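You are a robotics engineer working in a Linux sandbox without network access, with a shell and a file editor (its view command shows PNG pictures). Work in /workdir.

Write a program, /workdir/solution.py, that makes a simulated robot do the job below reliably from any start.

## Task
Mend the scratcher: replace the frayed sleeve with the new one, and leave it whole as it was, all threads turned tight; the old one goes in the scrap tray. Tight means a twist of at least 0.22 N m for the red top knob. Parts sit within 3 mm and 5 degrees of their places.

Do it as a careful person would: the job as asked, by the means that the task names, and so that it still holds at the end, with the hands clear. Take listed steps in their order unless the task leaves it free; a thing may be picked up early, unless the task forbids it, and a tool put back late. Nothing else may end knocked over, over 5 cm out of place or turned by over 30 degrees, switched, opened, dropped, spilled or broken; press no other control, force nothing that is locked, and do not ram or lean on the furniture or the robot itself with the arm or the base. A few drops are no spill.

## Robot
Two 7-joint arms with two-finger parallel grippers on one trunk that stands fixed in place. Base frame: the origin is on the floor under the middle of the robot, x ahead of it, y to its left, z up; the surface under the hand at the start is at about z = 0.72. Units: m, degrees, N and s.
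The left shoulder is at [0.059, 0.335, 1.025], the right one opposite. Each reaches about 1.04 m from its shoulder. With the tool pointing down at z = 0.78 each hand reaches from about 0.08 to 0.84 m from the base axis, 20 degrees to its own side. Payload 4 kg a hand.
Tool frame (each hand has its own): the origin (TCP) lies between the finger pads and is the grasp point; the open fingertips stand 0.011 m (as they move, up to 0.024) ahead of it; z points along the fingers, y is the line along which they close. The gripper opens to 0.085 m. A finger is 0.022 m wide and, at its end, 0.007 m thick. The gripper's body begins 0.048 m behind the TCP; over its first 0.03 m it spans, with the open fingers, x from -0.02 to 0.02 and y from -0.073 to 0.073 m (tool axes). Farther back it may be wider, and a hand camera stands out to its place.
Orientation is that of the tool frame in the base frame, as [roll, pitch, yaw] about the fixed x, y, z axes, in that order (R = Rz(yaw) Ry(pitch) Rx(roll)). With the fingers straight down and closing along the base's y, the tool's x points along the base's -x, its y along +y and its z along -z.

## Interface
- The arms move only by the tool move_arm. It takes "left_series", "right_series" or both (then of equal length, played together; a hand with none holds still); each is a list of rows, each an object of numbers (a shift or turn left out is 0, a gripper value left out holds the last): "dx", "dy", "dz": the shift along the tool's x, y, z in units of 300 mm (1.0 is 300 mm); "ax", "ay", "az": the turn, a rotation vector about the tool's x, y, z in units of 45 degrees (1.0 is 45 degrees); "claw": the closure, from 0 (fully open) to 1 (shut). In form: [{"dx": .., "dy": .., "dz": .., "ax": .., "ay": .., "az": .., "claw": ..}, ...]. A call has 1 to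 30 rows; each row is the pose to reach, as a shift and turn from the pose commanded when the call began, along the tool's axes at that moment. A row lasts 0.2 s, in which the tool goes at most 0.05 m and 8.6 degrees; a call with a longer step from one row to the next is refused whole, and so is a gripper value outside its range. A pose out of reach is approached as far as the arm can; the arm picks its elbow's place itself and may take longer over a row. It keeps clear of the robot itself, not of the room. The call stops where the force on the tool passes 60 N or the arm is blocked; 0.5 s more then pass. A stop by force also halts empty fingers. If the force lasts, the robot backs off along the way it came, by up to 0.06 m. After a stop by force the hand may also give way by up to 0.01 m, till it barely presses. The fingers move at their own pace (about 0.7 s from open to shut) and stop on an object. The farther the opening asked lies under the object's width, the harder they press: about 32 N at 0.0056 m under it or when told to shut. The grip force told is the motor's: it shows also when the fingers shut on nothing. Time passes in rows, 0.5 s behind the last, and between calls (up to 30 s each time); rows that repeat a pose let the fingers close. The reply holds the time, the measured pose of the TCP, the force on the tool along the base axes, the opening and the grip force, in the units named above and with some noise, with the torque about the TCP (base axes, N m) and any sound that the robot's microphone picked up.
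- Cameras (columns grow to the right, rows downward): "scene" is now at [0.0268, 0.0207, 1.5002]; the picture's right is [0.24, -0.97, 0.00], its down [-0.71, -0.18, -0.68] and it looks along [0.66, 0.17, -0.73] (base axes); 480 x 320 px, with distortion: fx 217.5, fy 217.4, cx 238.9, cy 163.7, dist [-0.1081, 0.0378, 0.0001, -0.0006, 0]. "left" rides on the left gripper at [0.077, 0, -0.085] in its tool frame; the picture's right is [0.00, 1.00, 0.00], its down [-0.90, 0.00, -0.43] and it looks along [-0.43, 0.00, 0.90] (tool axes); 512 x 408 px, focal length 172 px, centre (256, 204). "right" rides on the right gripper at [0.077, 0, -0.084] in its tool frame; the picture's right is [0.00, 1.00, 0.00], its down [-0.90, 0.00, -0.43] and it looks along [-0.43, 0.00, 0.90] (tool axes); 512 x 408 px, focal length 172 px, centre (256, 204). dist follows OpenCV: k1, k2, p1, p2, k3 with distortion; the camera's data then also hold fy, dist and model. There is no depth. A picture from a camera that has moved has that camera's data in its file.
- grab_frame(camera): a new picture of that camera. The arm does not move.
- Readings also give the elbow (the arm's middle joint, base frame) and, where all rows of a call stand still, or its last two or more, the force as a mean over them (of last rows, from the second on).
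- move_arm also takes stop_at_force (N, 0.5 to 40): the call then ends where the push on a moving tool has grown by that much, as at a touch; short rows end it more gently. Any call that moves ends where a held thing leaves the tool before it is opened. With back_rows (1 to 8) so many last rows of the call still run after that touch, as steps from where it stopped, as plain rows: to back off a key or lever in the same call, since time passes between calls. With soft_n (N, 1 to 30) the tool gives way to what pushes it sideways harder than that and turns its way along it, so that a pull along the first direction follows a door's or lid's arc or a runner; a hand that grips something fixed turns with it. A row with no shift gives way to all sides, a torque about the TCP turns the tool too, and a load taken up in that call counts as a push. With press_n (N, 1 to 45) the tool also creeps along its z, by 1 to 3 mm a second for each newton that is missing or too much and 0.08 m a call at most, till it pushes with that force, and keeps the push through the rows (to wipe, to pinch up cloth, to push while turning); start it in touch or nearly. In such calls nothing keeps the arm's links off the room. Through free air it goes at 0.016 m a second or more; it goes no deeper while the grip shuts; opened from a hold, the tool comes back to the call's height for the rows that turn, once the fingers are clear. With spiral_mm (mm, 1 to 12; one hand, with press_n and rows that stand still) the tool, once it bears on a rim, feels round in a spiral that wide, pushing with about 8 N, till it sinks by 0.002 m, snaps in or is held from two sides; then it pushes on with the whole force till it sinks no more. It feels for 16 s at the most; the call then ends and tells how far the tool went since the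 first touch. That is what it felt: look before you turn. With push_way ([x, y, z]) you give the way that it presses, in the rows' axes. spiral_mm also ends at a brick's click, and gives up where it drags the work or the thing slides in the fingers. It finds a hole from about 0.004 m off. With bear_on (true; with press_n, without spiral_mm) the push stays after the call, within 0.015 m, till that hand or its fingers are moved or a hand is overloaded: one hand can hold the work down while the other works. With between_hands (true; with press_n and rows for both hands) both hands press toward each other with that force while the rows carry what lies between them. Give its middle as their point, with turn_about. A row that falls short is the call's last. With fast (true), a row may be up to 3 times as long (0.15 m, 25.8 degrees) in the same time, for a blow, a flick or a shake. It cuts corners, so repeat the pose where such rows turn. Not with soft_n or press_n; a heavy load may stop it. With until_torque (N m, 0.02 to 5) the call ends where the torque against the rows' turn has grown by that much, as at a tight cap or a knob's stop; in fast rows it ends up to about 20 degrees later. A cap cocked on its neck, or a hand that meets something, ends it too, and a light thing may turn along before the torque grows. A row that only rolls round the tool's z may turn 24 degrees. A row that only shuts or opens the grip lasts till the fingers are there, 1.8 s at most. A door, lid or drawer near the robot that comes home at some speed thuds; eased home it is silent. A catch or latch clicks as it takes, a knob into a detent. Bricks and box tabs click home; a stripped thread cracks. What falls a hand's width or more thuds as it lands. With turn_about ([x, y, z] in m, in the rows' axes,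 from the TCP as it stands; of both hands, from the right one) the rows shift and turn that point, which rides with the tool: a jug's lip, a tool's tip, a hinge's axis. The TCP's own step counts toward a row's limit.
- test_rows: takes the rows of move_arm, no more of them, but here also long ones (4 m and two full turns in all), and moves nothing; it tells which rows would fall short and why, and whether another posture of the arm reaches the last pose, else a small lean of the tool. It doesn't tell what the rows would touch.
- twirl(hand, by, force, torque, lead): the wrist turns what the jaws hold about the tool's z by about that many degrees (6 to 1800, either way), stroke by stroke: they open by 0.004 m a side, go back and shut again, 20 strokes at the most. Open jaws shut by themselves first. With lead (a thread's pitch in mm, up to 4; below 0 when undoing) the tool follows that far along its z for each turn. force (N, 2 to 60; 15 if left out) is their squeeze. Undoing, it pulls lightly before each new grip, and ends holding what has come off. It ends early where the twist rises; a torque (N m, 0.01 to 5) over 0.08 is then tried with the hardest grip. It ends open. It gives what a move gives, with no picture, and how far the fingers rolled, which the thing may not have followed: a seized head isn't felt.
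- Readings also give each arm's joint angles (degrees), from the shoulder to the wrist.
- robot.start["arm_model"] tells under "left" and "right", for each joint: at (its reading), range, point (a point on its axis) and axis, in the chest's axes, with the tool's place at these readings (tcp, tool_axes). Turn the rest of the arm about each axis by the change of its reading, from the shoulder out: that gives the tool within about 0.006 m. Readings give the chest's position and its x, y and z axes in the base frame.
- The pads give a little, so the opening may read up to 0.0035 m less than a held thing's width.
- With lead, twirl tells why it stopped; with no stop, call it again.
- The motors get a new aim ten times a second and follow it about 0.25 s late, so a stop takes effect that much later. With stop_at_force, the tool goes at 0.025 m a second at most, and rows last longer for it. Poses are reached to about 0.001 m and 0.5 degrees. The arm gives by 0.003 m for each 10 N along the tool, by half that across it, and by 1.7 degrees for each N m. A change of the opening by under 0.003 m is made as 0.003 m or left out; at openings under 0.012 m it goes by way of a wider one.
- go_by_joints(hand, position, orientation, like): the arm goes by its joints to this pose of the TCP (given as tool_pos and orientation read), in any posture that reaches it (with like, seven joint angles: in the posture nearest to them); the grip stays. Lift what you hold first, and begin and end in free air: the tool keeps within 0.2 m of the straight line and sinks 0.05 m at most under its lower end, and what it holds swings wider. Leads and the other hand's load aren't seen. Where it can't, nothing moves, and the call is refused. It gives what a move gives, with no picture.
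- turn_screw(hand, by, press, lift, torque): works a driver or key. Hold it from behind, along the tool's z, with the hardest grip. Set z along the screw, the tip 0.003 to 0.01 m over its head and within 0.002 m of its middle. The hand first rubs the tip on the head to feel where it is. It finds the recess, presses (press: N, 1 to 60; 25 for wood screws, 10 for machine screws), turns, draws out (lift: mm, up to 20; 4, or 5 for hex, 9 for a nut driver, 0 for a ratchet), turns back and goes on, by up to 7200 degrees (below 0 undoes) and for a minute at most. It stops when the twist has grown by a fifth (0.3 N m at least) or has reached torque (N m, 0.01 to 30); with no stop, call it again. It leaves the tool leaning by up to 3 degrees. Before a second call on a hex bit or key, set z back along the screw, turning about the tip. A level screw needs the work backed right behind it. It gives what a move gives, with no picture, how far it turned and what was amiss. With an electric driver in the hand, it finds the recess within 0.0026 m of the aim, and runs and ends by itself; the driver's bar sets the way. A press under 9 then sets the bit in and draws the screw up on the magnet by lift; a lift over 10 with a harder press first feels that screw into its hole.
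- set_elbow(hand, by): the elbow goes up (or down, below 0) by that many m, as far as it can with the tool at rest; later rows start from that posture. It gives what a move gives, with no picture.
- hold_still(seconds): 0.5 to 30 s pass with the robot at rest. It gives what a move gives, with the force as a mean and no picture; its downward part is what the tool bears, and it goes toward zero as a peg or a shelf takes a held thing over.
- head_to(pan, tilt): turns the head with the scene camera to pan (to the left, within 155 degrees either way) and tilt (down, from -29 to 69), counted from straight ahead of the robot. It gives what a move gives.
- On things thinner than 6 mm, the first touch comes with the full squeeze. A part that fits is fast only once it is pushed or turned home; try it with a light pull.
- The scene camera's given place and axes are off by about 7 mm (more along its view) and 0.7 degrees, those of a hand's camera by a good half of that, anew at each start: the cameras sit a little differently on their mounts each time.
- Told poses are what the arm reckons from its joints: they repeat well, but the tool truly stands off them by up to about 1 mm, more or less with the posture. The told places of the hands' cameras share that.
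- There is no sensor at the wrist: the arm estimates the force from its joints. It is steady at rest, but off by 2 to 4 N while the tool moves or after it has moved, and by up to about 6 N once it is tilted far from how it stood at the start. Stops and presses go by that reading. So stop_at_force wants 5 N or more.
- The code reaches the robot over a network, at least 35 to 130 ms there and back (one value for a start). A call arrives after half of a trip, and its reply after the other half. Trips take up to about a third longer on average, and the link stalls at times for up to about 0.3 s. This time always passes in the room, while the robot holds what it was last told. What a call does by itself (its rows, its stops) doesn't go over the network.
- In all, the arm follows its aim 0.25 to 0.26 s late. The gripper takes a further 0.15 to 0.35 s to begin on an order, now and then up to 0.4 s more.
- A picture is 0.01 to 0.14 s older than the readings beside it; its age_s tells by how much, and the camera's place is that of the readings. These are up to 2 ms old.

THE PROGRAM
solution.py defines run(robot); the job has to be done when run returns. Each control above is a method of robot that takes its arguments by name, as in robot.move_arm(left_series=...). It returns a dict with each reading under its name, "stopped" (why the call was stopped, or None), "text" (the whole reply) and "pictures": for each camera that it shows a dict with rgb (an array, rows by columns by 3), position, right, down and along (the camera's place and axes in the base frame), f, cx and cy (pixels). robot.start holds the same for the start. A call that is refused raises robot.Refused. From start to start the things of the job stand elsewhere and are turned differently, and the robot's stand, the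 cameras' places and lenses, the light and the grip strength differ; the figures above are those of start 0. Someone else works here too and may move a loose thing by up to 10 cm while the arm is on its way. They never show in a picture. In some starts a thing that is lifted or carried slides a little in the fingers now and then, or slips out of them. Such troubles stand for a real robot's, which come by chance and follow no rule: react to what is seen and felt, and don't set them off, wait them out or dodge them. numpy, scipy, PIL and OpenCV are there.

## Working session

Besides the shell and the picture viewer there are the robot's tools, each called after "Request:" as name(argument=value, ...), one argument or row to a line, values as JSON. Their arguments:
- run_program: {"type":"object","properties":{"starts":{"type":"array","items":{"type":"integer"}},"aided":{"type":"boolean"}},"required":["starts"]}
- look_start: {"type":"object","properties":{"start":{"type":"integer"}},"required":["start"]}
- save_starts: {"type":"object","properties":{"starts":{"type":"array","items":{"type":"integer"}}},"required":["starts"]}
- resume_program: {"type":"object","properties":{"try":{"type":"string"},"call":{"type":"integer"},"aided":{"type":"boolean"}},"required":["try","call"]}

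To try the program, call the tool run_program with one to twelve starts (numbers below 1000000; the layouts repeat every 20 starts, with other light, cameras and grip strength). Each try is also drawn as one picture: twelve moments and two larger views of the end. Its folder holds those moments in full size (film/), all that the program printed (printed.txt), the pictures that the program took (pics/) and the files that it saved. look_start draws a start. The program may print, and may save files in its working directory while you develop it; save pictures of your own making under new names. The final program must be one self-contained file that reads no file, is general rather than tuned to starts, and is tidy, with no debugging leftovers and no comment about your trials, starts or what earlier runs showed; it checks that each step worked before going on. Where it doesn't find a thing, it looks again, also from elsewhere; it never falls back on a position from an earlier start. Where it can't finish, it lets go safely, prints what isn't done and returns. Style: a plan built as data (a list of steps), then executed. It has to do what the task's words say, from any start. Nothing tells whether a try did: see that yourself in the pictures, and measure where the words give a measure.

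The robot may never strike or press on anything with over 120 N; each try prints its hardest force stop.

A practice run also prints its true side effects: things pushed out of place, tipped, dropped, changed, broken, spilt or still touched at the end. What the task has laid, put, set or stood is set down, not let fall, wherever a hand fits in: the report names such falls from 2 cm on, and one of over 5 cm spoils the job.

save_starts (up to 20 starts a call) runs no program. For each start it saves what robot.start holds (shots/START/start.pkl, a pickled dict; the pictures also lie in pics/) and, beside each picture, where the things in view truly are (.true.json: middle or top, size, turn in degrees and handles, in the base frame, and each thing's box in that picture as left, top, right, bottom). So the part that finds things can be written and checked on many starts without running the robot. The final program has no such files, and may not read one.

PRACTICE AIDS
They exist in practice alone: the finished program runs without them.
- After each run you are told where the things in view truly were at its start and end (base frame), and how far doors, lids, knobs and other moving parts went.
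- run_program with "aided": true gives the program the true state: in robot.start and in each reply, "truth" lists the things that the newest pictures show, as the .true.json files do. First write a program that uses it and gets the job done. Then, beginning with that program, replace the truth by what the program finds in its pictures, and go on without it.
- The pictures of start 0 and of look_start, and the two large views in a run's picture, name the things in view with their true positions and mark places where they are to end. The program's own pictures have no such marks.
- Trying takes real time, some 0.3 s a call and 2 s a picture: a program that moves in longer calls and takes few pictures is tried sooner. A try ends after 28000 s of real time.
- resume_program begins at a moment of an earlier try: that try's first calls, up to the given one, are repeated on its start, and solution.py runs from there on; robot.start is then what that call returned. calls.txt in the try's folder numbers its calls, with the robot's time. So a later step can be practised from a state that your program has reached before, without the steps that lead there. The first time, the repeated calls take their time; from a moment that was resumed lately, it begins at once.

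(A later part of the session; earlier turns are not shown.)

```bash
cd /workdir && cat dev/src/c_arm.py dev/src/d_scene.py
```

```text
# ---------------------------------------------------------------- the arms

OPEN = 0.085
WRIST = 0.31  # from the TCP back to the wrist
HIGH = STUD_TOP + 0.07  # a TCP this high clears the whole scratcher
GUARD = 12.0  # N: ends a move that should meet nothing
SIDE_TILT = 65.0  # sleeves are held from the side, so that the post can pass through them
SLANT = 35.0  # the tilt at which the knob is held where the arm cannot get straight above it
HARD_PINCH, LIGHT_PINCH, LOOSE_PINCH = 0.039, 0.0445, 0.064  # openings asked round the knob
REST_JOINTS = [-20, 6, 14, 100, -28, 72, 87]

CAMERA = np.array([0.077, 0.0, -0.085])  # in tool axes

# The open hand and the wrist as spheres in tool axes: x, y, z, radius.
HAND = np.array([[x, y * side, z, r] for side in (-1, 1) for x, y, z, r in (
    (0.006, 0.045, 0.012, 0.007), (-0.006, 0.045, 0.012, 0.007), (0, 0.049, -0.008, 0.013),
    (0, 0.053, -0.035, 0.02), (0, 0.053, -0.065, 0.022))]
    + [[0, 0, -0.09, 0.042], [0.077, 0, -0.095, 0.028]]
    + [[0, 0, z, 0.05] for z in np.arange(-0.14, -0.35, -0.04)])


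class Link:
    """The robot's controls, keeping the newest readings."""

    def __init__(self, robot):
        self.robot = robot
        self.readings = dict(robot.start)

    def call(self, control, **arguments):
        try:
            reply = getattr(self.robot, control)(**arguments)
        except self.robot.Refused as refusal:
            raise Trouble(f'{control} was refused: {refusal}') from refusal
        self.readings.update(reply)
        return reply

    def look(self, camera, mount=np.zeros(7)):
        return View(self.call('grab_frame', camera=camera)['pictures'][camera], mount)


class Arm:
    """One arm with its hand, its camera and the part that it holds."""

    def __init__(self, link, side):
        self.link, self.side = link, side
        self.sign = 1 if side == 'left' else -1
        self.shoulder = np.array([0.06, 0.335 * self.sign, 1.025])
        self.mount = np.zeros(7)
        self.resting = False
        self.load = None
        self.load_centre, self.load_axis = np.zeros(3), -UP  # in tool axes
        self.aim = self.pose()  # rows count from the commanded pose, which is kept here

    def read(self, name):
        return np.array(self.link.readings[f'{self.side}_{name}'], float)

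    def pose(self):
        return self.read('tool_pos'), Rotation.from_euler('xyz', self.read('orientation'), degrees=True)

    def look(self):
        return self.link.look(self.side, self.mount)

    def distance(self, point):
        return norm((point - self.shoulder)[:2])

    def reaches(self, position, rotation):
        return 0.29 < norm(position - rotation.apply(UP * WRIST) - self.shoulder) < 0.723

    def heading(self, point, swing):
        """The heading at a point that is swung inwards by so much from straight out."""
        return heading_of(point - self.shoulder) - self.sign * swing

    def swing(self, position, rotation):
        return wrap(self.sign * (self.heading(position, 0) - facing(rotation)))

    def easy_swing(self, point):
        return np.interp(self.distance(point), [0.36, 0.5, 0.6, 0.7, 0.8, 0.9], [85, 55, 45, 40, 35, 25])

    def between(self, start, end, pace):
        """Poses along a straight line, turning the way that keeps the wrist from winding up."""
        yaw = wrap(self.heading(end[0], 0) - self.heading(start[0], 0))
        yaw -= self.sign * (self.swing(*end) - self.swing(*start))
        rest = (start[1].inv() * Rotation.from_euler('z', -yaw, degrees=True) * end[1]).as_rotvec()
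        count = int(max(norm(end[0] - start[0]) / pace, (abs(yaw) + np.degrees(norm(rest))) / 8)) + 1
        return [(start[0] + share * (end[0] - start[0]),
                 Rotation.from_euler('z', share * yaw, degrees=True) * start[1] * Rotation.from_rotvec(share * rest))
                for share in np.arange(1, count + 1) / count]

    @staticmethod
    def row(shift=(0, 0, 0), turn=(0, 0, 0)):
        return dict(zip(('dx', 'dy', 'dz', 'ax', 'ay', 'az'),
                        [float(s) / 0.3 for s in shift] + [float(t) / 45 for t in turn]))

    def play(self, rows, end, **options):
        """Run rows that lead to the pose `end`; tells why they stopped, if they did."""
        self.resting = False
        stopped = self.link.call('move_arm', **{f'{self.side}_series': rows}, **options)['stopped']
        position, rotation = self.pose()
        miss, twist = position - end[0], (rotation * end[1].inv()).as_rotvec()
        if stopped or 'press_n' in options or norm(miss) > 0.004 or norm(twist) > 0.03:
            self.aim = position, rotation
        else:
            share = 0.25 if norm(self.read('contact_force')) < 6 else 0.0
            self.aim = end[0] + share * miss, Rotation.from_rotvec(share * twist) * end[1]
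        part = self.load
        if part and self.read('grip_width') < 2 * part.radius - 0.0068:
            part.place, part.centre, self.load = 'unknown', self.load_pose()[0], None
            raise Trouble(f'the {part.name} slipped out of the {self.side} hand')
        return stopped

    def try_move(self, *poses, pace=0.04, **options):
        """Go through the poses in straight lines; tells why it stopped short, if it did."""
        path = []
        for start, end in zip((self.aim,) + poses, poses):
            path += self.between(start, end, pace)
        while path:
            position, rotation = self.aim
            turns = [(rotation.inv() * pose[1]).as_rotvec(degrees=True) for pose in path[:30]]
            count = next((i for i, turn in enumerate(turns) if norm(turn) > 160), len(turns))
            rows = [self.row(rotation.inv().apply(pose[0] - position), turn)
                    for pose, turn in zip(path[:count], turns)]
            stopped = self.play(rows, path[count - 1], **options)
            if stopped:
                return stopped
            if norm(self.aim[0] - path[count - 1][0]) > 0.008:
                return 'the pose is out of reach'
            path = path[count:]
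        return None

    def move(self, *poses, **options):
        stopped = self.try_move(*poses, **options)
        if stopped:
            raise Trouble(f'the {self.side} arm did not get there: {stopped}')

    def creep(self, *poses):
        """A slow move among the things, which a light touch ends."""
        self.move(*poses, pace=0.01, stop_at_force=GUARD)

    def shifted(self, shift):
        return self.aim[0] + shift, self.aim[1]

    def lower(self, depth, force=6.0):
        """Go down by at most `depth`; tells whether something was touched."""
        return bool(self.try_move(self.shifted(-UP * depth), pace=0.005, stop_at_force=force))

    def travel(self, position, rotation):
        """Go to a pose above the things, by way of a safe height."""
        here, held = self.aim
        poses = [(position, rotation)]
        if norm((position - here)[:2]) > 0.03:
            for spot, turn in ((position, rotation), (here, held)):
                lifted = at_height(spot, max(spot[2], HIGH))
                while not self.reaches(lifted, turn) and lifted[2] > max(spot[2], HIGH - 0.015):
                    lifted = lifted - UP * 0.005
                poses.insert(0, (lifted, turn))
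        self.move(*poses)

    def grip(self, width):
        self.play([{'claw': 1 - width / OPEN}], self.aim)
        return float(self.read('grip_width'))

    def open(self):
        if self.read('grip_width') < OPEN - 0.004:
            self.grip(OPEN)

    def rest(self):
        """Go to a pose and posture in which the arm neither hides the table nor hinders the other."""
        if self.resting:
            return
        position, rotation = np.array([0.45, 0.42 * self.sign, 1.08]), attitude(-45 * self.sign, 25)
        if self.aim[0][2] < HIGH + 0.05:
            self.travel(position, rotation)
        if abs(self.read('joint angles') - REST_JOINTS).max() > 30:
            self.link.call('go_by_joints', hand=self.side, position=position.tolist(), like=REST_JOINTS,
                           orientation=rotation.as_euler('xyz', degrees=True).tolist())
            self.aim = self.pose()
        if norm(self.aim[0] - position) > 0.005:
            self.move((position, rotation))
        self.resting = True

    def note_load(self, part, centre, axis):
        position, rotation = self.pose()
        self.load, part.place = part, 'hand'
        self.load_centre, self.load_axis = rotation.inv().apply(centre - position), rotation.inv().apply(axis)

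    def load_pose(self):
        """Centre and axis of the held part."""
        position, rotation = self.pose()
        return position + rotation.apply(self.load_centre), rotation.apply(self.load_axis)

    def placing(self, centre, rotation):
        """The pose with this rotation that brings the held part's centre to a place."""
        return centre - rotation.apply(self.load_centre), rotation

    def upright(self, rotation):
        """The nearest rotation in which the held part stands upright."""
        return turn_between(rotation.apply(self.load_axis), UP) * rotation

    def feel_down(self, force, width_mm):
        """Press the held part down and let it feel round for the post."""
        way = self.aim[1].inv().apply(-UP).tolist()
        self.play([self.row()] * 3, self.aim, press_n=force, spiral_mm=width_mm, push_way=way)

    def room_to_turn(self, centre, sense):
        """How far the hand can turn about the vertical through `centre` (+1: anticlockwise)."""
        position, rotation = self.aim
        limit = 160 if lean_of(rotation.apply(-UP)) < 5 else 75
        most = limit + sense * self.sign * self.swing(position, rotation)
        for angle in range(0, int(most), 2):
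            turn = Rotation.from_euler('z', sense * (angle + 2), degrees=True)
            if not self.reaches(centre + turn.apply(position - centre), turn * rotation):
                return angle
        return max(most, 0)

    def revolve(self, centre, angle, rise=0.0, **options):
        """Turn about the vertical through `centre`, anticlockwise from above, while rising."""
        position, rotation = self.aim
        way = rotation.inv().apply(UP)
        if lean_of(-way) < 5:
            step, way, centre = 24.0, -UP, position
        else:
            step = 8.0
            options['turn_about'] = rotation.inv().apply(centre - position).tolist()
        count = int(abs(angle) / step) + 1
        rows = [self.row(way * rise * i / count, way * angle * i / count) for i in range(1, count + 1)]
        turn = Rotation.from_rotvec(rotation.apply(way) * angle, degrees=True)
        return self.play(rows, (centre + turn.apply(position - centre) + UP * rise, turn * rotation), **options)


# ---------------------------------------------------------------- the scene

def box_gap(points, centre, heading, half):
    """Horizontal distance from points to a rectangle."""
    offsets = (points - centre) @ np.array([level(heading), level(heading + 90)]).T
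    return norm(np.maximum(abs(offsets) - half, 0))


def apart(points, point):
    """Horizontal distance."""
    return norm((points - point)[..., :2])


def grasp(part, centre, heading, tilt):
    """The tool's pose on a part that stands upright at `centre`."""
    rotation = attitude(heading, tilt)
    if part.is_ball:
        return centre - rotation.apply(UP * (0.012 if tilt else 0.008)), rotation
    if part.is_thin:  # only the fingertips' lower corners can hold a thin part
        return centre + UP * 0.0135 - level(heading) * 0.007, rotation
    return centre + UP * 0.015, rotation


def way_in(position, rotation):
    """The poses from which a grasp is looked at: from above the things, and from close by."""
    ahead = rotation.apply(UP) * [1, 1, 0]
    near = position - ahead * 0.075 + UP * (0.042 - 0.03 * norm(ahead))
    top = max(near[2], HIGH - 0.02)
    return (at_height(near - ahead * 0.35 * (top - near[2]), top), rotation), (near, rotation)


def settling(part, axis_in_tool):
    """The tilt at which to set a part down so that it stands, or at least lies nearer to that.

    Returns the number of regrasps that will still be needed, with a fraction for the strain.
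    The knob stays put not only on its flat, but also leaning by 60, 120 or 150 degrees.
    """
    tilts = np.arange(-25, 64 if part.is_ball else 71, 1.0)
    axes = attitude(0, tilts).apply(axis_in_tool)
    leans = np.degrees(np.arccos(np.clip(axes[:, 2], -1, 1)))
    if part.is_ball:
        rests = [(0, 0, 22), (1, 60, 7), (2, 120, 7), (2.5, 150, 7), (3, 180, 10)]
    else:
        rests = [(0, 0, 20), (1, 90, 5)]
    costs = np.min([np.where(abs(leans - lean) < slack, steps, 9) + abs(leans - lean) / 100
                    for steps, lean, slack in rests], axis=0)
    return costs.min(), tilts[costs.argmin()]


class Scene:
    """Where the things are, and where there is room."""

    def __init__(self, arms):
        self.arms = arms
        self.parts = make_parts()
        self.post = self.plate_heading = self.tray = self.tray_heading = None
        self.map = self.free = self.inland = self.clutter = None

    def move_post(self, post, heading=None):
        self.post = at_height(post, PLATE_TOP)
        self.plate_heading = self.plate_heading if heading is None else heading
        for part in self.parts.values():
            if part.place == 'post':
                part.centre = at_height(post, part.seat if part.centre is None else part.centre[2])

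    def seat(self, part):
        return at_height(self.post, part.seat)

    def loose(self, but):
        return [part for part in self.parts.values() if part is not but and part.place in ('table', 'tray')]

    def plate_gap(self, points):
        return box_gap(points, self.post, self.plate_heading, PLATE_HALF)

    def tray_gap(self, points):
        return box_gap(points, self.tray, self.tray_heading, TRAY_HALF)

    def ground(self, point):
        """The height of what lies under a point."""
        return PLATE_TOP if self.plate_gap(point) == 0 else TRAY_FLOOR if self.tray_gap(point) == 0 else TABLE

    def draw_map(self, view):
        """Map the distance to anything but bare table, to the table's edge and to tall clutter."""
        grid = self.map = Grid(np.array([0.55, 0.0, TABLE]), 0.85, 0.01)

        def distances(mask):
            return cv2.distanceTransform(mask.astype(np.uint8), cv2.DIST_L2, 5) * grid.cell

        def opened(mask):
            return cv2.morphologyEx(cv2.medianBlur(mask.astype(np.uint8), 3), cv2.MORPH_OPEN, np.ones((3, 3)))

        redness, warmth, light = np.moveaxis(grid.read(view, view.tone) - view.wood, -1, 0)
        labels = cv2.connectedComponents(opened((abs(redness) < 0.2) & (abs(warmth) < 0.24) & (light > -0.7)),
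                                         connectivity=4)[1]
        table = labels == np.bincount(labels[(apart(grid.points, self.post) < 0.25) & (labels > 0)]).argmax()
        hull = cv2.convexHull(cv2.findNonZero(table.astype(np.uint8)))
        self.free = distances(table)
        self.inland = distances(cv2.fillConvexPoly(np.zeros(table.shape, np.uint8), hull, 1))
        pale = (warmth < -0.35) & (light > -0.1) & (redness > -0.5)
        self.clutter = distances(1 - opened(pale & (self.inland > 0.02) & (self.plate_gap(grid.points) > 0.03)))

    def block(self, point):
        """Note that something is in the way at a place."""
        self.free = np.minimum(self.free, np.maximum(apart(self.map.points, point) - 0.04, 0))

    def on_map(self, values, points):
        cells = np.round((points - self.map.points[0, 0])[..., :2] / self.map.cell).astype(int)
        return values[tuple(np.moveaxis(np.clip(cells, 0, len(values) - 1), -1, 0))]

    def room(self, poses, part, spheres=HAND, berth=0.0):
        """The least gap between the hand in these poses and all things but `part`.

        The post and what is on it count as wider by `berth`, or not at all if that is None.
        """
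        points = np.concatenate([position + rotation.apply(spheres[:, :3]) for position, rotation in poses])
        things = [(self.plate_gap(points), PLATE_TOP),
                  (self.on_map(self.clutter, points) + 0.2 * (points[:, 2] - TABLE), TABLE + 0.27)]
        if part.centre is None or part.place == 'hand' or self.tray_gap(part.centre) > 0:
            things.append((self.tray_gap(points), TRAY_RIM))
        for other in self.loose(part):
            wide = other.radius if other.axis[2] > 0.9 else np.hypot(other.radius, other.below)
            things.append((apart(points, other.centre) - wide - 0.003, other.centre[2] + max(other.above, other.depth(other.axis))))
        if berth is not None:
            stack = [other.centre[2] + other.above for other in self.parts.values() if other.place == 'post']
            things += [(apart(points, self.post) - POST_RADIUS - berth, STUD_TOP),
                       (apart(points, self.post) - 0.031, max(stack, default=PLATE_TOP))]
        gaps = [np.hypot(np.maximum(gap, 0), np.maximum(points[:, 2] - top, 0)) for gap, top in things]
        return np.min(np.array(gaps) - np.tile(spheres[:, 3], len(poses)))

    def tilt_for(self, arm, part):
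        """The knob is held from straight above if the arm gets there, else from aslant."""
        if not part.is_ball:
            return SIDE_TILT
        return 0.0 if arm.reaches(at_height(self.post, HIGH - 0.015), attitude(0, 0)) else SLANT

    def approach(self, arm, part, centre, tilt=None):
        """The heading from which the hand best gets at a place, and the room that it has there."""
        tilt = self.tilt_for(arm, part) if tilt is None else tilt
        berth = None if apart(centre, self.post) < 0.02 else 0.0
        choices = []
        for change in (0, 15, -15, 30, -30, 45, -45, 60, -60, 75, -75, -90, -105):
            swing = arm.easy_swing(centre) + change
            pose = grasp(part, centre, arm.heading(centre, swing), tilt)
            poses = [pose, *way_in(*pose), (at_height(pose[0], HIGH - 0.02), pose[1])]
            if (10 if tilt > 45 else -70) <= swing <= 115 and all(arm.reaches(*each) for each in poses):
                room = self.room(poses, part, berth=berth)
                choices.append((min(room, 0.015) - abs(change) * 5e-5, arm.heading(centre, swing), room))
                if room > 0.015:
                    break
        return max(choices)[1:] if choices else (None, -1.0)

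    def heading_for(self, arm, part, centre, tilt=None):
        heading, _ = self.approach(arm, part, centre, tilt)
        if heading is None:
            raise Trouble(f'the {arm.side} arm cannot get the {part.name} at {np.round(centre, 2)}')
        return heading

    def best_arm(self, part, places, arms):
        """Of these arms the one that gets at all the places best, or None."""
        merits = []
        for arm in arms:
            room = min(self.approach(arm, part, place)[1] for place in places)
            if room > (0.002 if part.place == 'table' else -0.5):
                far = max(arm.distance(place) for place in places)
                merits.append((20 * min(room, 0.01) - far + 0.03 * (not arm.resting), arm))
        return max(merits, key=lambda merit: merit[0])[1] if merits else None

    def ways_to_right(self, arm, part):
        """Grasps from above on a fallen part, as (cost, offset from its centre, rotation)."""
        if part.is_ball or part.axis[2] > 0.7:
            headings = heading_of(part.axis) + np.arange(0, 360, 15)
        else:
            headings = heading_of(part.axis) + np.array([0, 180])
        for heading in headings:
            for tilt in (-25, -15, -5, 5, 20, 35, 50):
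                rotation = attitude(heading, tilt)
                axis = part.axis if part.is_ball or part.axis[2] > 0.7 else np.sign(part.axis @ level(heading)) * part.axis
                if part.is_ball:
                    offsets = [rotation.apply(UP) * -0.012]
                elif part.axis[2] > 0.7:
                    offsets = [UP * max(0.016, part.above - 0.012)] * (abs(tilt) < 21)
                else:
                    offsets = [axis * min(0.012, part.above / 2) + UP * rise for rise in (0.006, 0.016)]
                for extra, offset in enumerate(offsets):
                    poses = [(part.centre + offset + UP * rise, rotation) for rise in (0, 0.05, 0.1, 0.16, 0.21)]
                    swing = arm.swing(*poses[0])
                    if abs(swing - 10) > (150 if tilt < 10 else 80) or not all(arm.reaches(*pose) for pose in poses):
                        continue
                    room = self.room(poses, part)
                    if room > 0.001:
                        steps = settling(part, rotation.inv().apply(axis))[0]
                        yield (steps + 0.1 * extra - 25 * min(room, 0.012) + abs(swing - 30) / 1500
                               + 0.3 * arm.distance(part.centre), offset, rotation, axis)

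    def corridors(self, part):
        """Where the hands will have to be, low down, for the steps with the other parts."""
        bottom = self.parts['new']
        wanted = [(arm, bottom, self.seat(bottom)) for arm in self.arms]
        wanted.append((self.arms[0], bottom, self.tray + UP * bottom.below))
        wanted += [(min(self.arms, key=lambda arm: arm.distance(other.centre)), other, other.centre)
                   for other in self.loose(part) if other.place == 'table']
        points = [self.post[None]]
        for arm, other, centre in wanted:
            heading, _ = self.approach(arm, other, centre)
            if heading is not None:
                pose = grasp(other, centre, heading, self.tilt_for(arm, other))
                points += [position + rotation.apply(HAND[:, :3]) for position, rotation in (pose, way_in(*pose)[1])]
        points = np.concatenate(points)
        return points[points[:, 2] - 0.06 < TABLE + part.below + part.above]

    def free_spot(self, arm, part, near, taker=None):
        """A clear place for a part, well in from the table's edges and out of the hands' way."""
        taker = taker or arm
        spots = self.map.points[::2, ::2].reshape(-1, 3)
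        gap = np.min([self.on_map(self.free, spots), self.plate_gap(spots), self.tray_gap(spots)]
                     + [apart(spots, other.centre) - 0.05 for other in self.loose(part)], axis=0)
        spots, gap = spots[gap > 0.06], gap[gap > 0.06]
        cost = apart(spots, near) - 1.5 * np.minimum(gap, 0.09) - np.minimum(self.on_map(self.inland, spots), 0.27)
        for each in (arm, taker):
            far = apart(spots, each.shoulder)
            cost += 0.4 * np.maximum(far - 0.55, 0) + np.maximum(0.33 - far, 0)
        cost += 0.15 * (apart(spots[:, None], self.corridors(part)).min(axis=1) < 0.085)
        best = 0.0, None
        for centre in spots[np.argsort(cost)[:200]] + UP * part.below:
            room = min(self.approach(each, part, centre)[1] for each in {arm, taker})
            if room > best[0]:
                best = room, centre
            if room > 0.014:
                break
        if best[1] is None:
            raise Trouble(f'there is no free place for the {part.name}')
        return best[1]

    def carrying_heights(self, arm, poses, berth):
        """For each pose the lowest height of the TCP at which hand and load clear the things."""
        part = arm.load
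        spheres = np.vstack([HAND, [*arm.load_centre, np.hypot(part.radius, part.below)]])
        heights = []
        for position, rotation in poses:
            hang = part.depth(rotation.apply(arm.load_axis)) - rotation.apply(arm.load_centre)[2]
            top = STUD_TOP + 0.012 + hang
            heights.append(next((z for z in np.arange(TRAY_RIM + 0.012 + hang, top, 0.03)
                                 if self.room([(at_height(position, z), rotation)], part, spheres, berth) > 0.012), top))
        return heights
```

```bash
cd /workdir && sed -n 1,330p dev/src/e_job.py
```

```text
# ---------------------------------------------------------------- the job

class Job:
    """The steps of the plan, and the looking and handling that they are made of."""

    def __init__(self, robot):
        self.link = Link(robot)
        self.arms = {side: Arm(self.link, side) for side in ('left', 'right')}
        self.scene = Scene(list(self.arms.values()))
        self.parts = self.scene.parts
        self.head_error = np.zeros(3)

    def use(self, arm):
        """Send the other arm to rest."""
        for other in self.arms.values():
            if other is not arm:
                other.rest()
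        return arm

    def nearest_arm(self, point):
        return self.use(min(self.arms.values(), key=lambda arm: arm.distance(point) + 0.08 * arm.resting))

    # -- looking

    def post_has_moved(self):
        """Check the scratcher's place with the head camera."""
        plate = find_plate(self.link.look('scene'), self.scene.post + self.head_error, 0.13)
        if plate and apart(plate[0] - self.head_error, self.scene.post) > 0.02:
            self.scene.move_post(plate[0] - self.head_error, plate[1])
            return True
        return False

    def see_plate(self, arm, part):
        """Look at the scratcher with the empty hand, turned as it will be when it brings the part."""
        scene = self.scene
        for back in (0.11, 0.11, 0.16, 0.07):
            seat = scene.seat(part)
            position, rotation = grasp(part, seat, scene.heading_for(arm, part, seat), scene.tilt_for(arm, part))
            arm.travel(at_height(position - rotation.apply(UP) * back, HIGH - 0.02), rotation)
            view = arm.look()
            plate = find_plate(view, scene.post, 0.12)
            if not plate:
                self.post_has_moved()
                continue
            scene.move_post(*plate)
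            if apart(plate[0], seat) < 0.01:
                return view
        raise Trouble('the scratcher is not to be seen')

    def see_post(self, arm, part):
        """Measure the post: roughly by its plate, then closely by its stud."""
        for height in (0.025, 0.04, 0.015):
            self.see_plate(arm, part)
            arm.move((at_height(self.scene.post, STUD_TOP + height), arm.aim[1]))
            stud = find_stud(arm.look(), self.scene.post)
            if stud:
                self.scene.move_post(stud.centre)
                return
        raise Trouble('the stud is not to be seen')

    def sight(self, view, part, near, within):
        """A part, lying as it is thought to, that is no farther than this from a place."""
        if part.is_ball:
            found = find_ball(view, part, near, within, self.possible(part))
            if found and part.place != 'post' and abs(found.centre[2] - near[2]) < 0.02:
                ray = found.centre - view.eye
                found.centre = view.eye + ray * (near[2] - view.eye[2]) / ray[2]
            return found
        if part.axis[2] > 0.98:
            return find_standing(view, part, near, within, self.possible(part))
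        return find_lying(view, part, near, within, self.possible(part))

    def track(self, arm, part, required=True):
        """Measure a part anew with the hand camera; tells how far it is from where it was thought."""
        view, before, scene = arm.look(), part.centre, self.scene
        found = self.sight(view, part, before, 0.012)
        if not found or found.score < 0.3:
            plate = part.place == 'post' and find_plate(view, scene.post, 0.12)
            near, within = (at_height(plate[0], before[2]), 0.012) if plate else (before, 0.12)
            found = best_of([found, self.sight(view, part, near, within)]) if plate or part.place != 'post' else found
        if found:
            part.centre, part.axis = found.centre, found.axis * np.sign(found.axis @ part.axis)
            if part.place == 'post':
                scene.move_post(found.centre)
        elif required:
            part.place = 'unknown'
            raise Trouble(f'the {part.name} is not where it was')
        return norm(part.centre - before)

    @staticmethod
    def track_load(arm):
        """Measure how the part sits in the fingers; tells whether that could be seen."""
        part, view = arm.load, arm.look()
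        centre, axis = arm.load_pose()
        if part.is_ball:
            found = find_ball(view, part, centre, 0.02)
        else:
            found = find_held(view, part, centre, axis, arm.pose()[1])
            if found and norm(found.axis - axis) > (0.06 if part.is_thin else 0.02):
                axis = found.axis
        if found:
            ray = unit(centre - view.eye)
            farther = (found.centre - centre) @ ray  # too unsure to tell of a small slide
            arm.note_load(part, found.centre - ray * farther * (abs(farther) < 0.003), axis)
        return bool(found)

    def possible(self, part, refuted=()):
        """A test of whether the part can be at a place: over the table, and where nothing else is."""
        scene = self.scene
        taken = [other.centre for other in scene.loose(part)] + list(refuted)
        if part.place != 'post':
            taken.append(scene.post)

        def allowed(points):
            good = (scene.on_map(scene.inland, points) > 0) & (scene.on_map(scene.clutter, points) > 0)
            for point in taken:
                good = good & (apart(points, point) > 0.028)
            return good
        return allowed if part.place != 'post' else anywhere

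    def view_from_above(self, arm, part, point, ahead=0.03, aside=0.0, lowest=HIGH):
        """A picture straight down, with `point` so far ahead and aside, from as low as is safe."""
        heading = arm.heading(point, min(arm.easy_swing(point), 60))
        rotation = attitude(heading, 25)
        position = point - level(heading) * ahead - level(heading + 90) * aside - rotation.apply(CAMERA)
        for _ in range(40):
            if arm.reaches(at_height(position, HIGH), rotation):
                break
            position = position + unit(at_height(arm.shoulder, position[2]) - position) * 0.01
        z = next((z for z in np.arange(lowest, HIGH, 0.03) if arm.reaches(at_height(position, z), rotation)
                  and self.scene.room([(at_height(position, z), rotation)], part) > 0.03), HIGH)
        arm.travel(at_height(position, z), rotation)
        return arm.look()

    def spot(self, view, part, near, within, refuted=()):
        """The best sighting of a part, standing or lying, on the table or on the plate."""
        scene, allowed = self.scene, self.possible(part, refuted)
        if part.is_ball:
            return find_ball(view, part, at_height(near, TABLE + 0.03), within,
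                             lambda centre: allowed(centre) and abs(centre[2] - scene.ground(centre) - 0.02) < 0.03)
        found = []
        for ground in (TABLE, PLATE_TOP) if scene.plate_gap(near) < within else (TABLE,):
            def there(points, on_plate=ground > TABLE):
                return allowed(points) & ((scene.plate_gap(points) == 0) == on_plate)
            found.append(find_standing(view, part, at_height(near, ground + part.below), within, there))
            if not part.is_thin:
                found.append(find_lying(view, part, at_height(near, ground + part.radius), within, there))
        return best_of(found)

    def inspect(self, part, near):
        """Look closely from above at how a part lies; tells whether it is there."""
        arm = self.nearest_arm(near)
        if part.is_ball:
            views = [self.view_from_above(arm, part, near, *offset, TABLE + 0.1)
                     for offset in ((0.11, 0), (0.02, 0.11), (0.02, -0.11), (-0.045, 0))]
            found = knob_pose(views, part, near)
            if found and found.centre[2] - self.scene.ground(found.centre) < 0.019 and found.axis[2] > 0:
                found.axis = UP
            if found:
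                found.centre[2] = self.scene.ground(found.centre) + min(part.depth(found.axis), 0.0235)
        else:
            found = self.spot(self.view_from_above(arm, part, near, lowest=TABLE + 0.14), part, near, 0.05)
        if found:
            part.place, part.centre, part.axis = 'table', found.centre, found.axis * np.sign(
                1 if part.is_ball else found.axis[2] + 1e-9)
        return bool(found)

    def find_on_post(self, arm, part):
        """See whether a part is on the post, at its seat or caught on top."""
        view, seat = self.see_plate(arm, part), self.scene.seat(part)
        part.place = 'post'
        if part.is_ball:
            found = [find_ball(view, part, seat, 0.01)]
        else:
            found = [find_standing(view, part, at_height(seat, z), 0.007) for z in (part.seat, POST_TOP + part.below)]
        found = best_of(found)
        if found:
            part.centre, part.axis = found.centre, UP
        else:
            part.place = 'unknown'
        return bool(found)

    def search(self, part):
        """Look for a part: first about where it was last, then all over the table."""
        stations = [np.array([x, y, TABLE]) for y in (-0.35, 0.0, 0.35) for x in (0.68, 0.42)]
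        last = part.centre
        if last is not None:
            if apart(last, self.scene.post) < 0.025 and self.find_on_post(self.nearest_arm(last), part):
                return
            stations = [last] + sorted(stations, key=lambda station: apart(station, last))
        refuted = []
        for station in stations:
            view = self.view_from_above(self.nearest_arm(station), part, station, 0.08)
            for _ in range(2):
                found = self.spot(view, part, station, 0.33, refuted)
                if not found:
                    break
                if self.inspect(part, found.centre):
                    return
                refuted.append(found.centre)
        if last is None or not self.find_on_post(self.nearest_arm(self.scene.post), part):
            raise Trouble(f'the {part.name} is nowhere to be seen')

    # -- handling

    def reach_round(self, arm, part):
        """Bring the open fingers round a standing part, looking at it again at each stage."""
        scene = self.scene
        arm.open()
        for _ in range(5):
            heading, tilt = scene.heading_for(arm, part, part.centre), scene.tilt_for(arm, part)
            arm.travel(*way_in(*grasp(part, part.centre, heading, tilt))[0])
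            if self.track(arm, part) > 0.02:
                continue
            near = way_in(*grasp(part, part.centre, heading, tilt))[1]
            if norm(near[0] - arm.aim[0]) > 0.03:
                arm.creep(near)
                if self.track(arm, part) > 0.012:
                    continue
            arm.creep(grasp(part, part.centre, heading, tilt))
            moved = self.track(arm, part, required=False)
            if moved < 0.008:
                if moved > (0.0008 if part.is_ball else 0.002):
                    arm.creep(grasp(part, part.centre, heading, tilt))
                return
        raise Trouble(f'the {part.name} does not stay in its place')

    @staticmethod
    def close_on(arm, part):
        """Close the fingers, which centres the part between them, and check that it is there."""
        width = arm.grip(2 * part.radius - 0.009)
        if abs(width - 2 * part.radius) > 0.005:
            raise Trouble(f'the fingers missed the {part.name}')
        arm.note_load(part, part.centre, part.axis)
        arm.load_centre[1] = arm.load_axis[1] = 0.0
        arm.load_axis = unit(arm.load_axis)

    def lift_off_post(self, arm):
        """Draw the held part up till it is clear of the stud, if it is round the post."""
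        for _ in range(3):
            centre, axis = arm.load_pose()
            rise = STUD_TOP + 0.012 + arm.load.depth(axis) - centre[2]
            if rise < 0.004 or apart(centre, self.scene.post) > 0.03:
                return
            arm.creep(arm.shifted(UP * rise))
            if not self.track_load(arm):
                arm.try_move(arm.shifted(UP * 0.02), pace=0.01)

    def carry(self, arm, centre, rotation, berth=0.0):
        """Bring the held part over a place, keeping as low as the things on the way allow."""
        self.lift_off_post(arm)
        start = arm.aim
        end = at_height(arm.placing(centre, rotation)[0], start[0][2]), rotation
        line = [start] + arm.between(start, end, 0.025)
        heights = self.scene.carrying_heights(arm, line, berth)
        poses = [start]
        for step in range(len(line) - 1):
            z = max(heights[step:step + 2])
            if abs(z - poses[-1][0][2]) > 0.01:
                poses.append((at_height(line[step][0], z), line[step][1]))
            poses.append((at_height(line[step + 1][0], z), line[step + 1][1]))
        arm.move(*poses[1:], pace=0.028)

    def hover(self, arm, centre):
        """Bring the held part over a place, turned as it is best set down."""
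        part, tilt = arm.load, settling(arm.load, arm.load_axis)[1]
        self.carry(arm, centre, attitude(self.scene.heading_for(arm, part, centre, tilt), tilt))

    def let_go(self, arm, place):
        part, arm.load = arm.load, None
        part.place, (part.centre, part.axis) = place, arm.load_pose()
        arm.open()
        arm.move(way_in(*arm.aim)[1], pace=0.02)

    def set_down(self, arm, centre):
        """Lower the held part till it rests at a place, let go, and see how it stays."""
        part, ground = arm.load, self.scene.ground(centre)
        self.hover(arm, centre)
        self.track_load(arm)
        self.hover(arm, centre)
        resting = ground + part.depth(arm.load_pose()[1])
        for _ in range(3):
            if not arm.lower(arm.load_pose()[0][2] - resting + 0.025) or arm.load_pose()[0][2] < resting + 0.005:
                break
        if arm.load_pose()[0][2] > resting + 0.02:
            self.scene.block(centre)
            raise Trouble(f'something is in the way under the {part.name}')
        self.let_go(arm, 'table')
        if part.axis[2] > 0.98:
            part.centre, part.axis = at_height(part.centre, ground + part.below), UP
            self.track(arm, part)
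        elif not self.inspect(part, part.centre):
            part.place = 'unknown'

    def right_up(self, part, taker):
        """Take a fallen or awkwardly placed part from above, and set it down better."""
        ways = [(*way, arm) for arm in self.arms.values() for way in self.scene.ways_to_right(arm, part)]
        if not ways:
            raise Trouble(f'no hand gets at the {part.name}')
        _, offset, rotation, part.axis, arm = min(ways, key=lambda way: way[0])
        self.use(arm).open()
        arm.travel(at_height(part.centre + offset, HIGH - 0.02), rotation)
        arm.creep((part.centre + offset + UP * 0.05, rotation))
        if self.track(arm, part) > 0.01:
            return
        arm.creep((part.centre + offset, rotation))
        self.close_on(arm, part)
        self.set_down(arm, self.scene.free_spot(arm, part, part.centre, taker))

    def make_ready(self, part, goal=None, sides=('left', 'right')):
        """See to it that a part stands where an arm can take it, on to `goal`; returns that arm."""
        scene, arms = self.scene, [self.arms[side] for side in sides]
        for _ in range(8):
            if part.place == 'unknown':
                self.search(part)
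            stands = part.axis[2] > 0.98 and (part.place == 'post' or scene.plate_gap(part.centre) > 0)
            arm = stands and scene.best_arm(part, [part.centre] + [goal] * (goal is not None), arms)
            if arm:
                return self.use(arm)
            if part.place == 'post':
                break
            self.right_up(part, min(arms, key=lambda each: each.distance(scene.post if goal is None else goal)))
        raise Trouble(f'the {part.name} cannot be got hold of')

    def bring_over_post(self, arm, part):
        """Take a part and hold it upright just above the stud."""
        scene = self.scene
        self.see_post(arm, part)
        self.reach_round(arm, part)
        self.close_on(arm, part)
```

```bash
cd /workdir && sed -n 330,660p dev/src/e_job.py
```

```text
        self.close_on(arm, part)
        seat = scene.seat(part)
        rotation = attitude(scene.heading_for(arm, part, seat), scene.tilt_for(arm, part))
        self.carry(arm, seat, rotation, berth=0.09)
        if not self.track_load(arm) or lean_of(rotation.apply(arm.load_axis)) > 12:
            raise Trouble(f'the {part.name} has shifted in the fingers')
        arm.move(arm.placing(at_height(seat, STUD_TOP + 0.008 + part.below), arm.upright(rotation)))
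        if self.post_has_moved():
            raise Trouble('the scratcher has been moved')

    # -- the knob's thread

    @staticmethod
    def pinch(arm, knob, width):
        """Centre the fingers on the knob if they are open, and close them."""
        pose = grasp(knob, knob.centre, facing(arm.aim[1]), round(lean_of(arm.aim[1].apply(-UP)) / SLANT) * SLANT)
        if arm.read('grip_width') > 0.055 and norm(pose[0] - arm.aim[0]) > 0.0008:
            arm.move(pose)
        if abs(arm.grip(width) - 0.047) > 0.003:
            raise Trouble('the fingers missed the knob')

    def loosen(self, arm, knob, turns):
        """Turn the knob anticlockwise in strokes, following it up its thread."""
        left = turns * 360
        while left > 20:
            arm.revolve(knob.centre, -min(arm.room_to_turn(knob.centre, -1), left))
            self.pinch(arm, knob, HARD_PINCH)
            angle = min(arm.room_to_turn(knob.centre, 1), left)
            rise = min(angle / 360 * PITCH, knob.seat + THREAD_TURNS * PITCH - knob.centre[2])
            if angle < 20 or arm.revolve(knob.centre, angle, rise):
                raise Trouble('the hand cannot turn the knob')
            knob.centre = knob.centre + UP * rise
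            left -= angle
            arm.grip(LOOSE_PINCH)

    @staticmethod
    def rewind(arm, knob, angle):
        """Turn the open hand back, unless it has room to turn clockwise by this angle."""
        if arm.room_to_turn(knob.centre, -1) < angle:
            arm.revolve(knob.centre, min(arm.room_to_turn(knob.centre, 1), angle + 2))

    def turn_down(self, arm, knob, width, most, **options):
        """One clockwise stroke, following the knob down its thread."""
        self.pinch(arm, knob, width)
        angle = min(most, arm.room_to_turn(knob.centre, -1))
        drop = np.clip(knob.centre[2] - knob.seat, 0, angle / 360 * PITCH)
        if angle < 20 or arm.revolve(knob.centre, -angle, -drop, **options):
            raise Trouble('the hand cannot turn the knob')
        knob.centre = knob.centre - UP * drop
        arm.grip(LOOSE_PINCH)

    def tighten(self, arm, knob):
        """Turn on in small steps with the hardest grip; tells whether the knob bore enough twist.

        The arm's own friction is read with open fingers, before and after, and taken off.
        """
        def step():
            arm.revolve(knob.centre, -2.5)
            return arm.read('ft_torque')[2]

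        self.rewind(arm, knob, 80)
        steps = int(np.clip(arm.room_to_turn(knob.centre, -1) / 2.5 - 10, 8, 20))
        idle = np.mean([step() for _ in range(5)])
        self.pinch(arm, knob, HARD_PINCH)
        torques = [step() for _ in range(5)]
        while np.mean(torques[-5:]) - idle < 1.75 * TIGHT and len(torques) < steps:
            torques.append(step())
        arm.grip(LOOSE_PINCH)
        idle = max(idle, np.mean([step() for _ in range(5)]))
        return np.convolve(torques, np.ones(5) / 5, 'valid').max() - idle > 1.5 * TIGHT

    @staticmethod
    def unwind(arm, centre):
        """Turn the open hand back to its easy heading."""
        if lean_of(arm.aim[1].apply(-UP)) < 5:
            arm.revolve(centre, arm.sign * (arm.swing(*arm.aim) - arm.easy_swing(centre)))

    def seat_knob(self, arm, knob):
        """Set the knob on the stud, and give it a first turn before letting go."""
        self.bring_over_post(arm, knob)
        arm.revolve(arm.load_pose()[0], arm.room_to_turn(arm.load_pose()[0], 1) / 2)
        arm.move(arm.placing(at_height(self.scene.post, arm.load_pose()[0][2]), arm.aim[1]))
        mouth = knob.seat + THREAD_TURNS * PITCH
        arm.lower(0.03, 5.0)
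        for _ in range(3):
            self.track_load(arm)
            if abs(arm.load_pose()[0][2] - mouth) < 0.0022:
                break
            arm.feel_down(6, 4)
        else:
            raise Trouble('the knob does not find the stud')
        knob.place, knob.centre, arm.load = 'post', at_height(arm.load_pose()[0], mouth), None
        self.turn_down(arm, knob, HARD_PINCH, 360, press_n=4, push_way=arm.aim[1].inv().apply(-UP).tolist())

    # -- the steps of the plan

    def survey(self):
        """Find the scratcher and the tray with the head camera, and map the table."""
        self.stand_clear()
        for pan, tilt in ((0, 52), (20, 48), (-20, 48), (0, 40), (0, 64)):
            self.link.call('head_to', pan=pan, tilt=tilt)
            view = self.link.look('scene')
            plate = find_plate(view, np.array([0.55, 0.0]), 0.45)
            tray = find_tray(view, np.array([0.55, 0.2]), 0.6)
            if plate and tray:
                self.scene.move_post(*plate)
                self.scene.tray, self.scene.tray_heading = tray
                self.scene.draw_map(view)
                return
        raise Trouble('the scratcher or the scrap tray is not to be seen')

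    def calibrate(self, side):
        """Work out a hand camera's mounting error from several views of the knob."""
        arm, knob, scene = self.use(self.arms[side]), self.parts['knob'], self.scene
        views = [(0, 60, 0, 0.17), (0, 65, 0, 0.075), (-25, 35, -75, 0.07), (-25, 35, 75, 0.07), (-25, 45, 0, 0.07)]
        if scene.tilt_for(arm, knob) == 0:
            views += [(85, 0, 0, 0.048), (-85, 0, 0, 0.048)]
        sightings = []
        for change, tilt, roll, back in views:
            swing = arm.easy_swing(knob.centre) * (tilt > 0) + change
            rotation = attitude(arm.heading(knob.centre, swing), tilt, roll)
            position = at_height(knob.centre, knob.seat) - rotation.apply(UP * back) + UP * 0.025 * (tilt > 0)
            if not arm.reaches(position, rotation):
                continue
            arm.move((position, rotation))
            view = self.link.look(side)
            found = find_ball(view, knob, knob.centre, 0.13)
            if not found:
                raise Trouble('the knob is not to be seen')
            if apart(found.centre, knob.centre) > 0.02 and sightings:
                scene.move_post(found.centre)
                raise Trouble('the scratcher has been moved')
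            scene.move_post(found.centre)
            sightings.append((view, found.centre))
        if len(sightings) < 4:
            raise Trouble(f'the {side} camera got too few views of the knob')
        mount, centre, miss = fit_mount(sightings, knob.seat)
        if miss > 0.002:
            raise Trouble(f'the views of the {side} camera disagree')
        arm.mount = mount
        scene.move_post(centre)
        arm.rest()
        plate = find_plate(self.link.look('scene'), centre, 0.04)
        if plate and apart(plate[0], centre) < 0.03:
            self.head_error = plate[0] - scene.post

    def locate(self, name):
        self.search(self.parts[name])

    def unscrew(self, name):
        """Unscrew the knob and stand it on the table."""
        knob = self.parts[name]
        arm = self.make_ready(knob)
        if knob.place != 'post':
            return
        self.reach_round(arm, knob)
        turns = THREAD_TURNS + 0.6 - max(0.0, knob.centre[2] - knob.seat - 0.001) / PITCH
        for _ in range(4):
            arm.grip(LOOSE_PINCH)
            self.loosen(arm, knob, turns)
            self.unwind(arm, knob.centre)
            self.close_on(arm, knob)
            seated = arm.aim
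            if not arm.try_move(arm.shifted(UP * 0.016), pace=0.003, stop_at_force=7):
                self.set_down(arm, self.scene.free_spot(arm, knob, self.scene.post))
                return
            arm.load, knob.place, turns = None, 'post', 1.5
            arm.move(seated)
        raise Trouble('the knob does not come off')

    def put_aside(self, name):
        """Draw a part off the post and stand it on the table."""
        part = self.parts[name]
        arm = self.make_ready(part)
        if part.place == 'post':
            self.reach_round(arm, part)
            self.close_on(arm, part)
            self.set_down(arm, self.scene.free_spot(arm, part, self.scene.post))
            self.make_ready(part)

    def scrap(self, name):
        """Draw a part off the post and set it down in the tray."""
        part, scene = self.parts[name], self.scene

        def see_tray():
            tray = find_tray(self.link.look('scene'), scene.tray, 0.15)
            if tray:
                scene.tray, scene.tray_heading = tray[0] - self.head_error, tray[1]

        def in_tray():
            see_tray()
            return box_gap(part.centre, scene.tray, scene.tray_heading, np.subtract(TRAY_HALF, 0.018)) == 0

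        if part.place == 'unknown':
            self.search(part)
        if not in_tray():
            arm = self.make_ready(part, scene.tray + UP * part.below,
                                  [min(self.arms.values(), key=lambda each: each.distance(scene.tray)).side])
            self.reach_round(arm, part)
            self.close_on(arm, part)
            self.hover(arm, scene.tray + UP * part.below)
            see_tray()
            self.set_down(arm, scene.tray + UP * part.below)
            if part.place == 'unknown' or not in_tray():
                raise Trouble(f'the {part.name} is not in the tray')
        part.place = 'tray'

    def slide_on(self, name):
        """Put a sleeve or the collar over the post, and lower it on to its seat."""
        part = self.parts[name]
        arm = self.make_ready(part, self.scene.seat(part))
        if part.place == 'post' and part.centre[2] < part.seat + 0.003:
            return
        self.bring_over_post(arm, part)
        for force in (7, 7, 9, 9, 12):
            touched = arm.lower(max(arm.load_pose()[0][2] - part.seat, 0) + 0.008, force)
            if touched and arm.load_pose()[0][2] > POST_TOP + part.below - 0.006:
                arm.feel_down(8, 5)
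            if not touched or arm.load_pose()[0][2] < part.seat + 0.004:
                break
        self.track_load(arm)
        if abs(arm.load_pose()[0][2] - part.seat) > 0.009:
            raise Trouble(f'the {part.name} does not go down to its seat')
        self.let_go(arm, 'post')
        if not self.find_on_post(arm, part) or part.centre[2] > part.seat + 0.003:
            raise Trouble(f'the {part.name} is not on its seat')

    def screw_on(self, name):
        """Set the knob on the stud, run it down, and turn it tight."""
        knob = self.parts[name]
        if knob.place == 'table' and not self.inspect(knob, knob.centre):
            knob.place = 'unknown'
        arm = self.make_ready(knob, self.scene.seat(knob))
        if knob.place == 'post':
            self.reach_round(arm, knob)
            arm.grip(LOOSE_PINCH)
        else:
            self.seat_knob(arm, knob)
        while knob.centre[2] > knob.seat + 0.1 * PITCH:
            angle = (knob.centre[2] - knob.seat) / PITCH * 360
            self.rewind(arm, knob, angle)
            self.turn_down(arm, knob, LIGHT_PINCH, angle)
        for _ in range(8):
            tight = self.tighten(arm, knob)
            if tight:
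                break
            self.rewind(arm, knob, 150)
            self.turn_down(arm, knob, LIGHT_PINCH, 150)
        self.unwind(arm, knob.centre)
        arm.open()
        arm.move(way_in(*arm.aim)[1])
        self.track(arm, knob)
        if knob.centre[2] > knob.seat + 0.003:
            self.unscrew(name)
            raise Trouble('the knob did not run down its thread')
        if not tight:
            raise Trouble('the knob is not tight yet')

    def stand_clear(self):
        for arm in self.arms.values():
            arm.rest()

    def recover(self):
        """Put down what is held, take the hands out of the things and see where the scratcher is."""
        for arm in self.arms.values():
            if arm.load:
                self.set_down(arm, self.scene.free_spot(arm, arm.load, arm.load_pose()[0]))
            if not arm.resting:
                arm.open()
                if arm.aim[0][2] < HIGH - 0.025:
                    arm.creep((at_height(arm.aim[0], HIGH - 0.02), arm.aim[1]))
        if self.scene.post is not None:
            self.post_has_moved()


PLAN = [
    ('find the scratcher and the tray', Job.survey, ()),
    ('calibrate the left camera', Job.calibrate, ('left',)),
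    ('calibrate the right camera', Job.calibrate, ('right',)),
    ('find the new sleeve', Job.locate, ('new',)),
    ('unscrew the knob', Job.unscrew, ('knob',)),
    ('take off the blue sleeve', Job.put_aside, ('blue',)),
    ('take off the collar', Job.put_aside, ('collar',)),
    ('put the frayed sleeve in the scrap tray', Job.scrap, ('frayed',)),
    ('put on the new sleeve', Job.slide_on, ('new',)),
    ('put the collar back', Job.slide_on, ('collar',)),
    ('put the blue sleeve back', Job.slide_on, ('blue',)),
    ('screw the knob on tight', Job.screw_on, ('knob',)),
    ('take the hands away', Job.stand_clear, ()),
]
TRIES = 5


def attempt(job, action, arguments):
    """Do one step, trying again after trouble; tells whether it got done."""
    for _ in range(TRIES):
        try:
            action(job, *arguments)
            return True
        except Trouble as trouble:
            print(f'  {trouble}')
        for _ in range(TRIES):
            try:
                job.recover()
                break
            except Trouble as trouble:
                print(f'  {trouble}')
    return False


def run(robot):
    job = Job(robot)
    for number, (title, action, arguments) in enumerate(PLAN):
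        print(title)
        if not attempt(job, action, arguments):
            attempt(job, Job.stand_clear, ())
            print('Not done: ' + '; '.join(step[0] for step in PLAN[number:]) + '.')
            return
    print('The scratcher is mended.')
```

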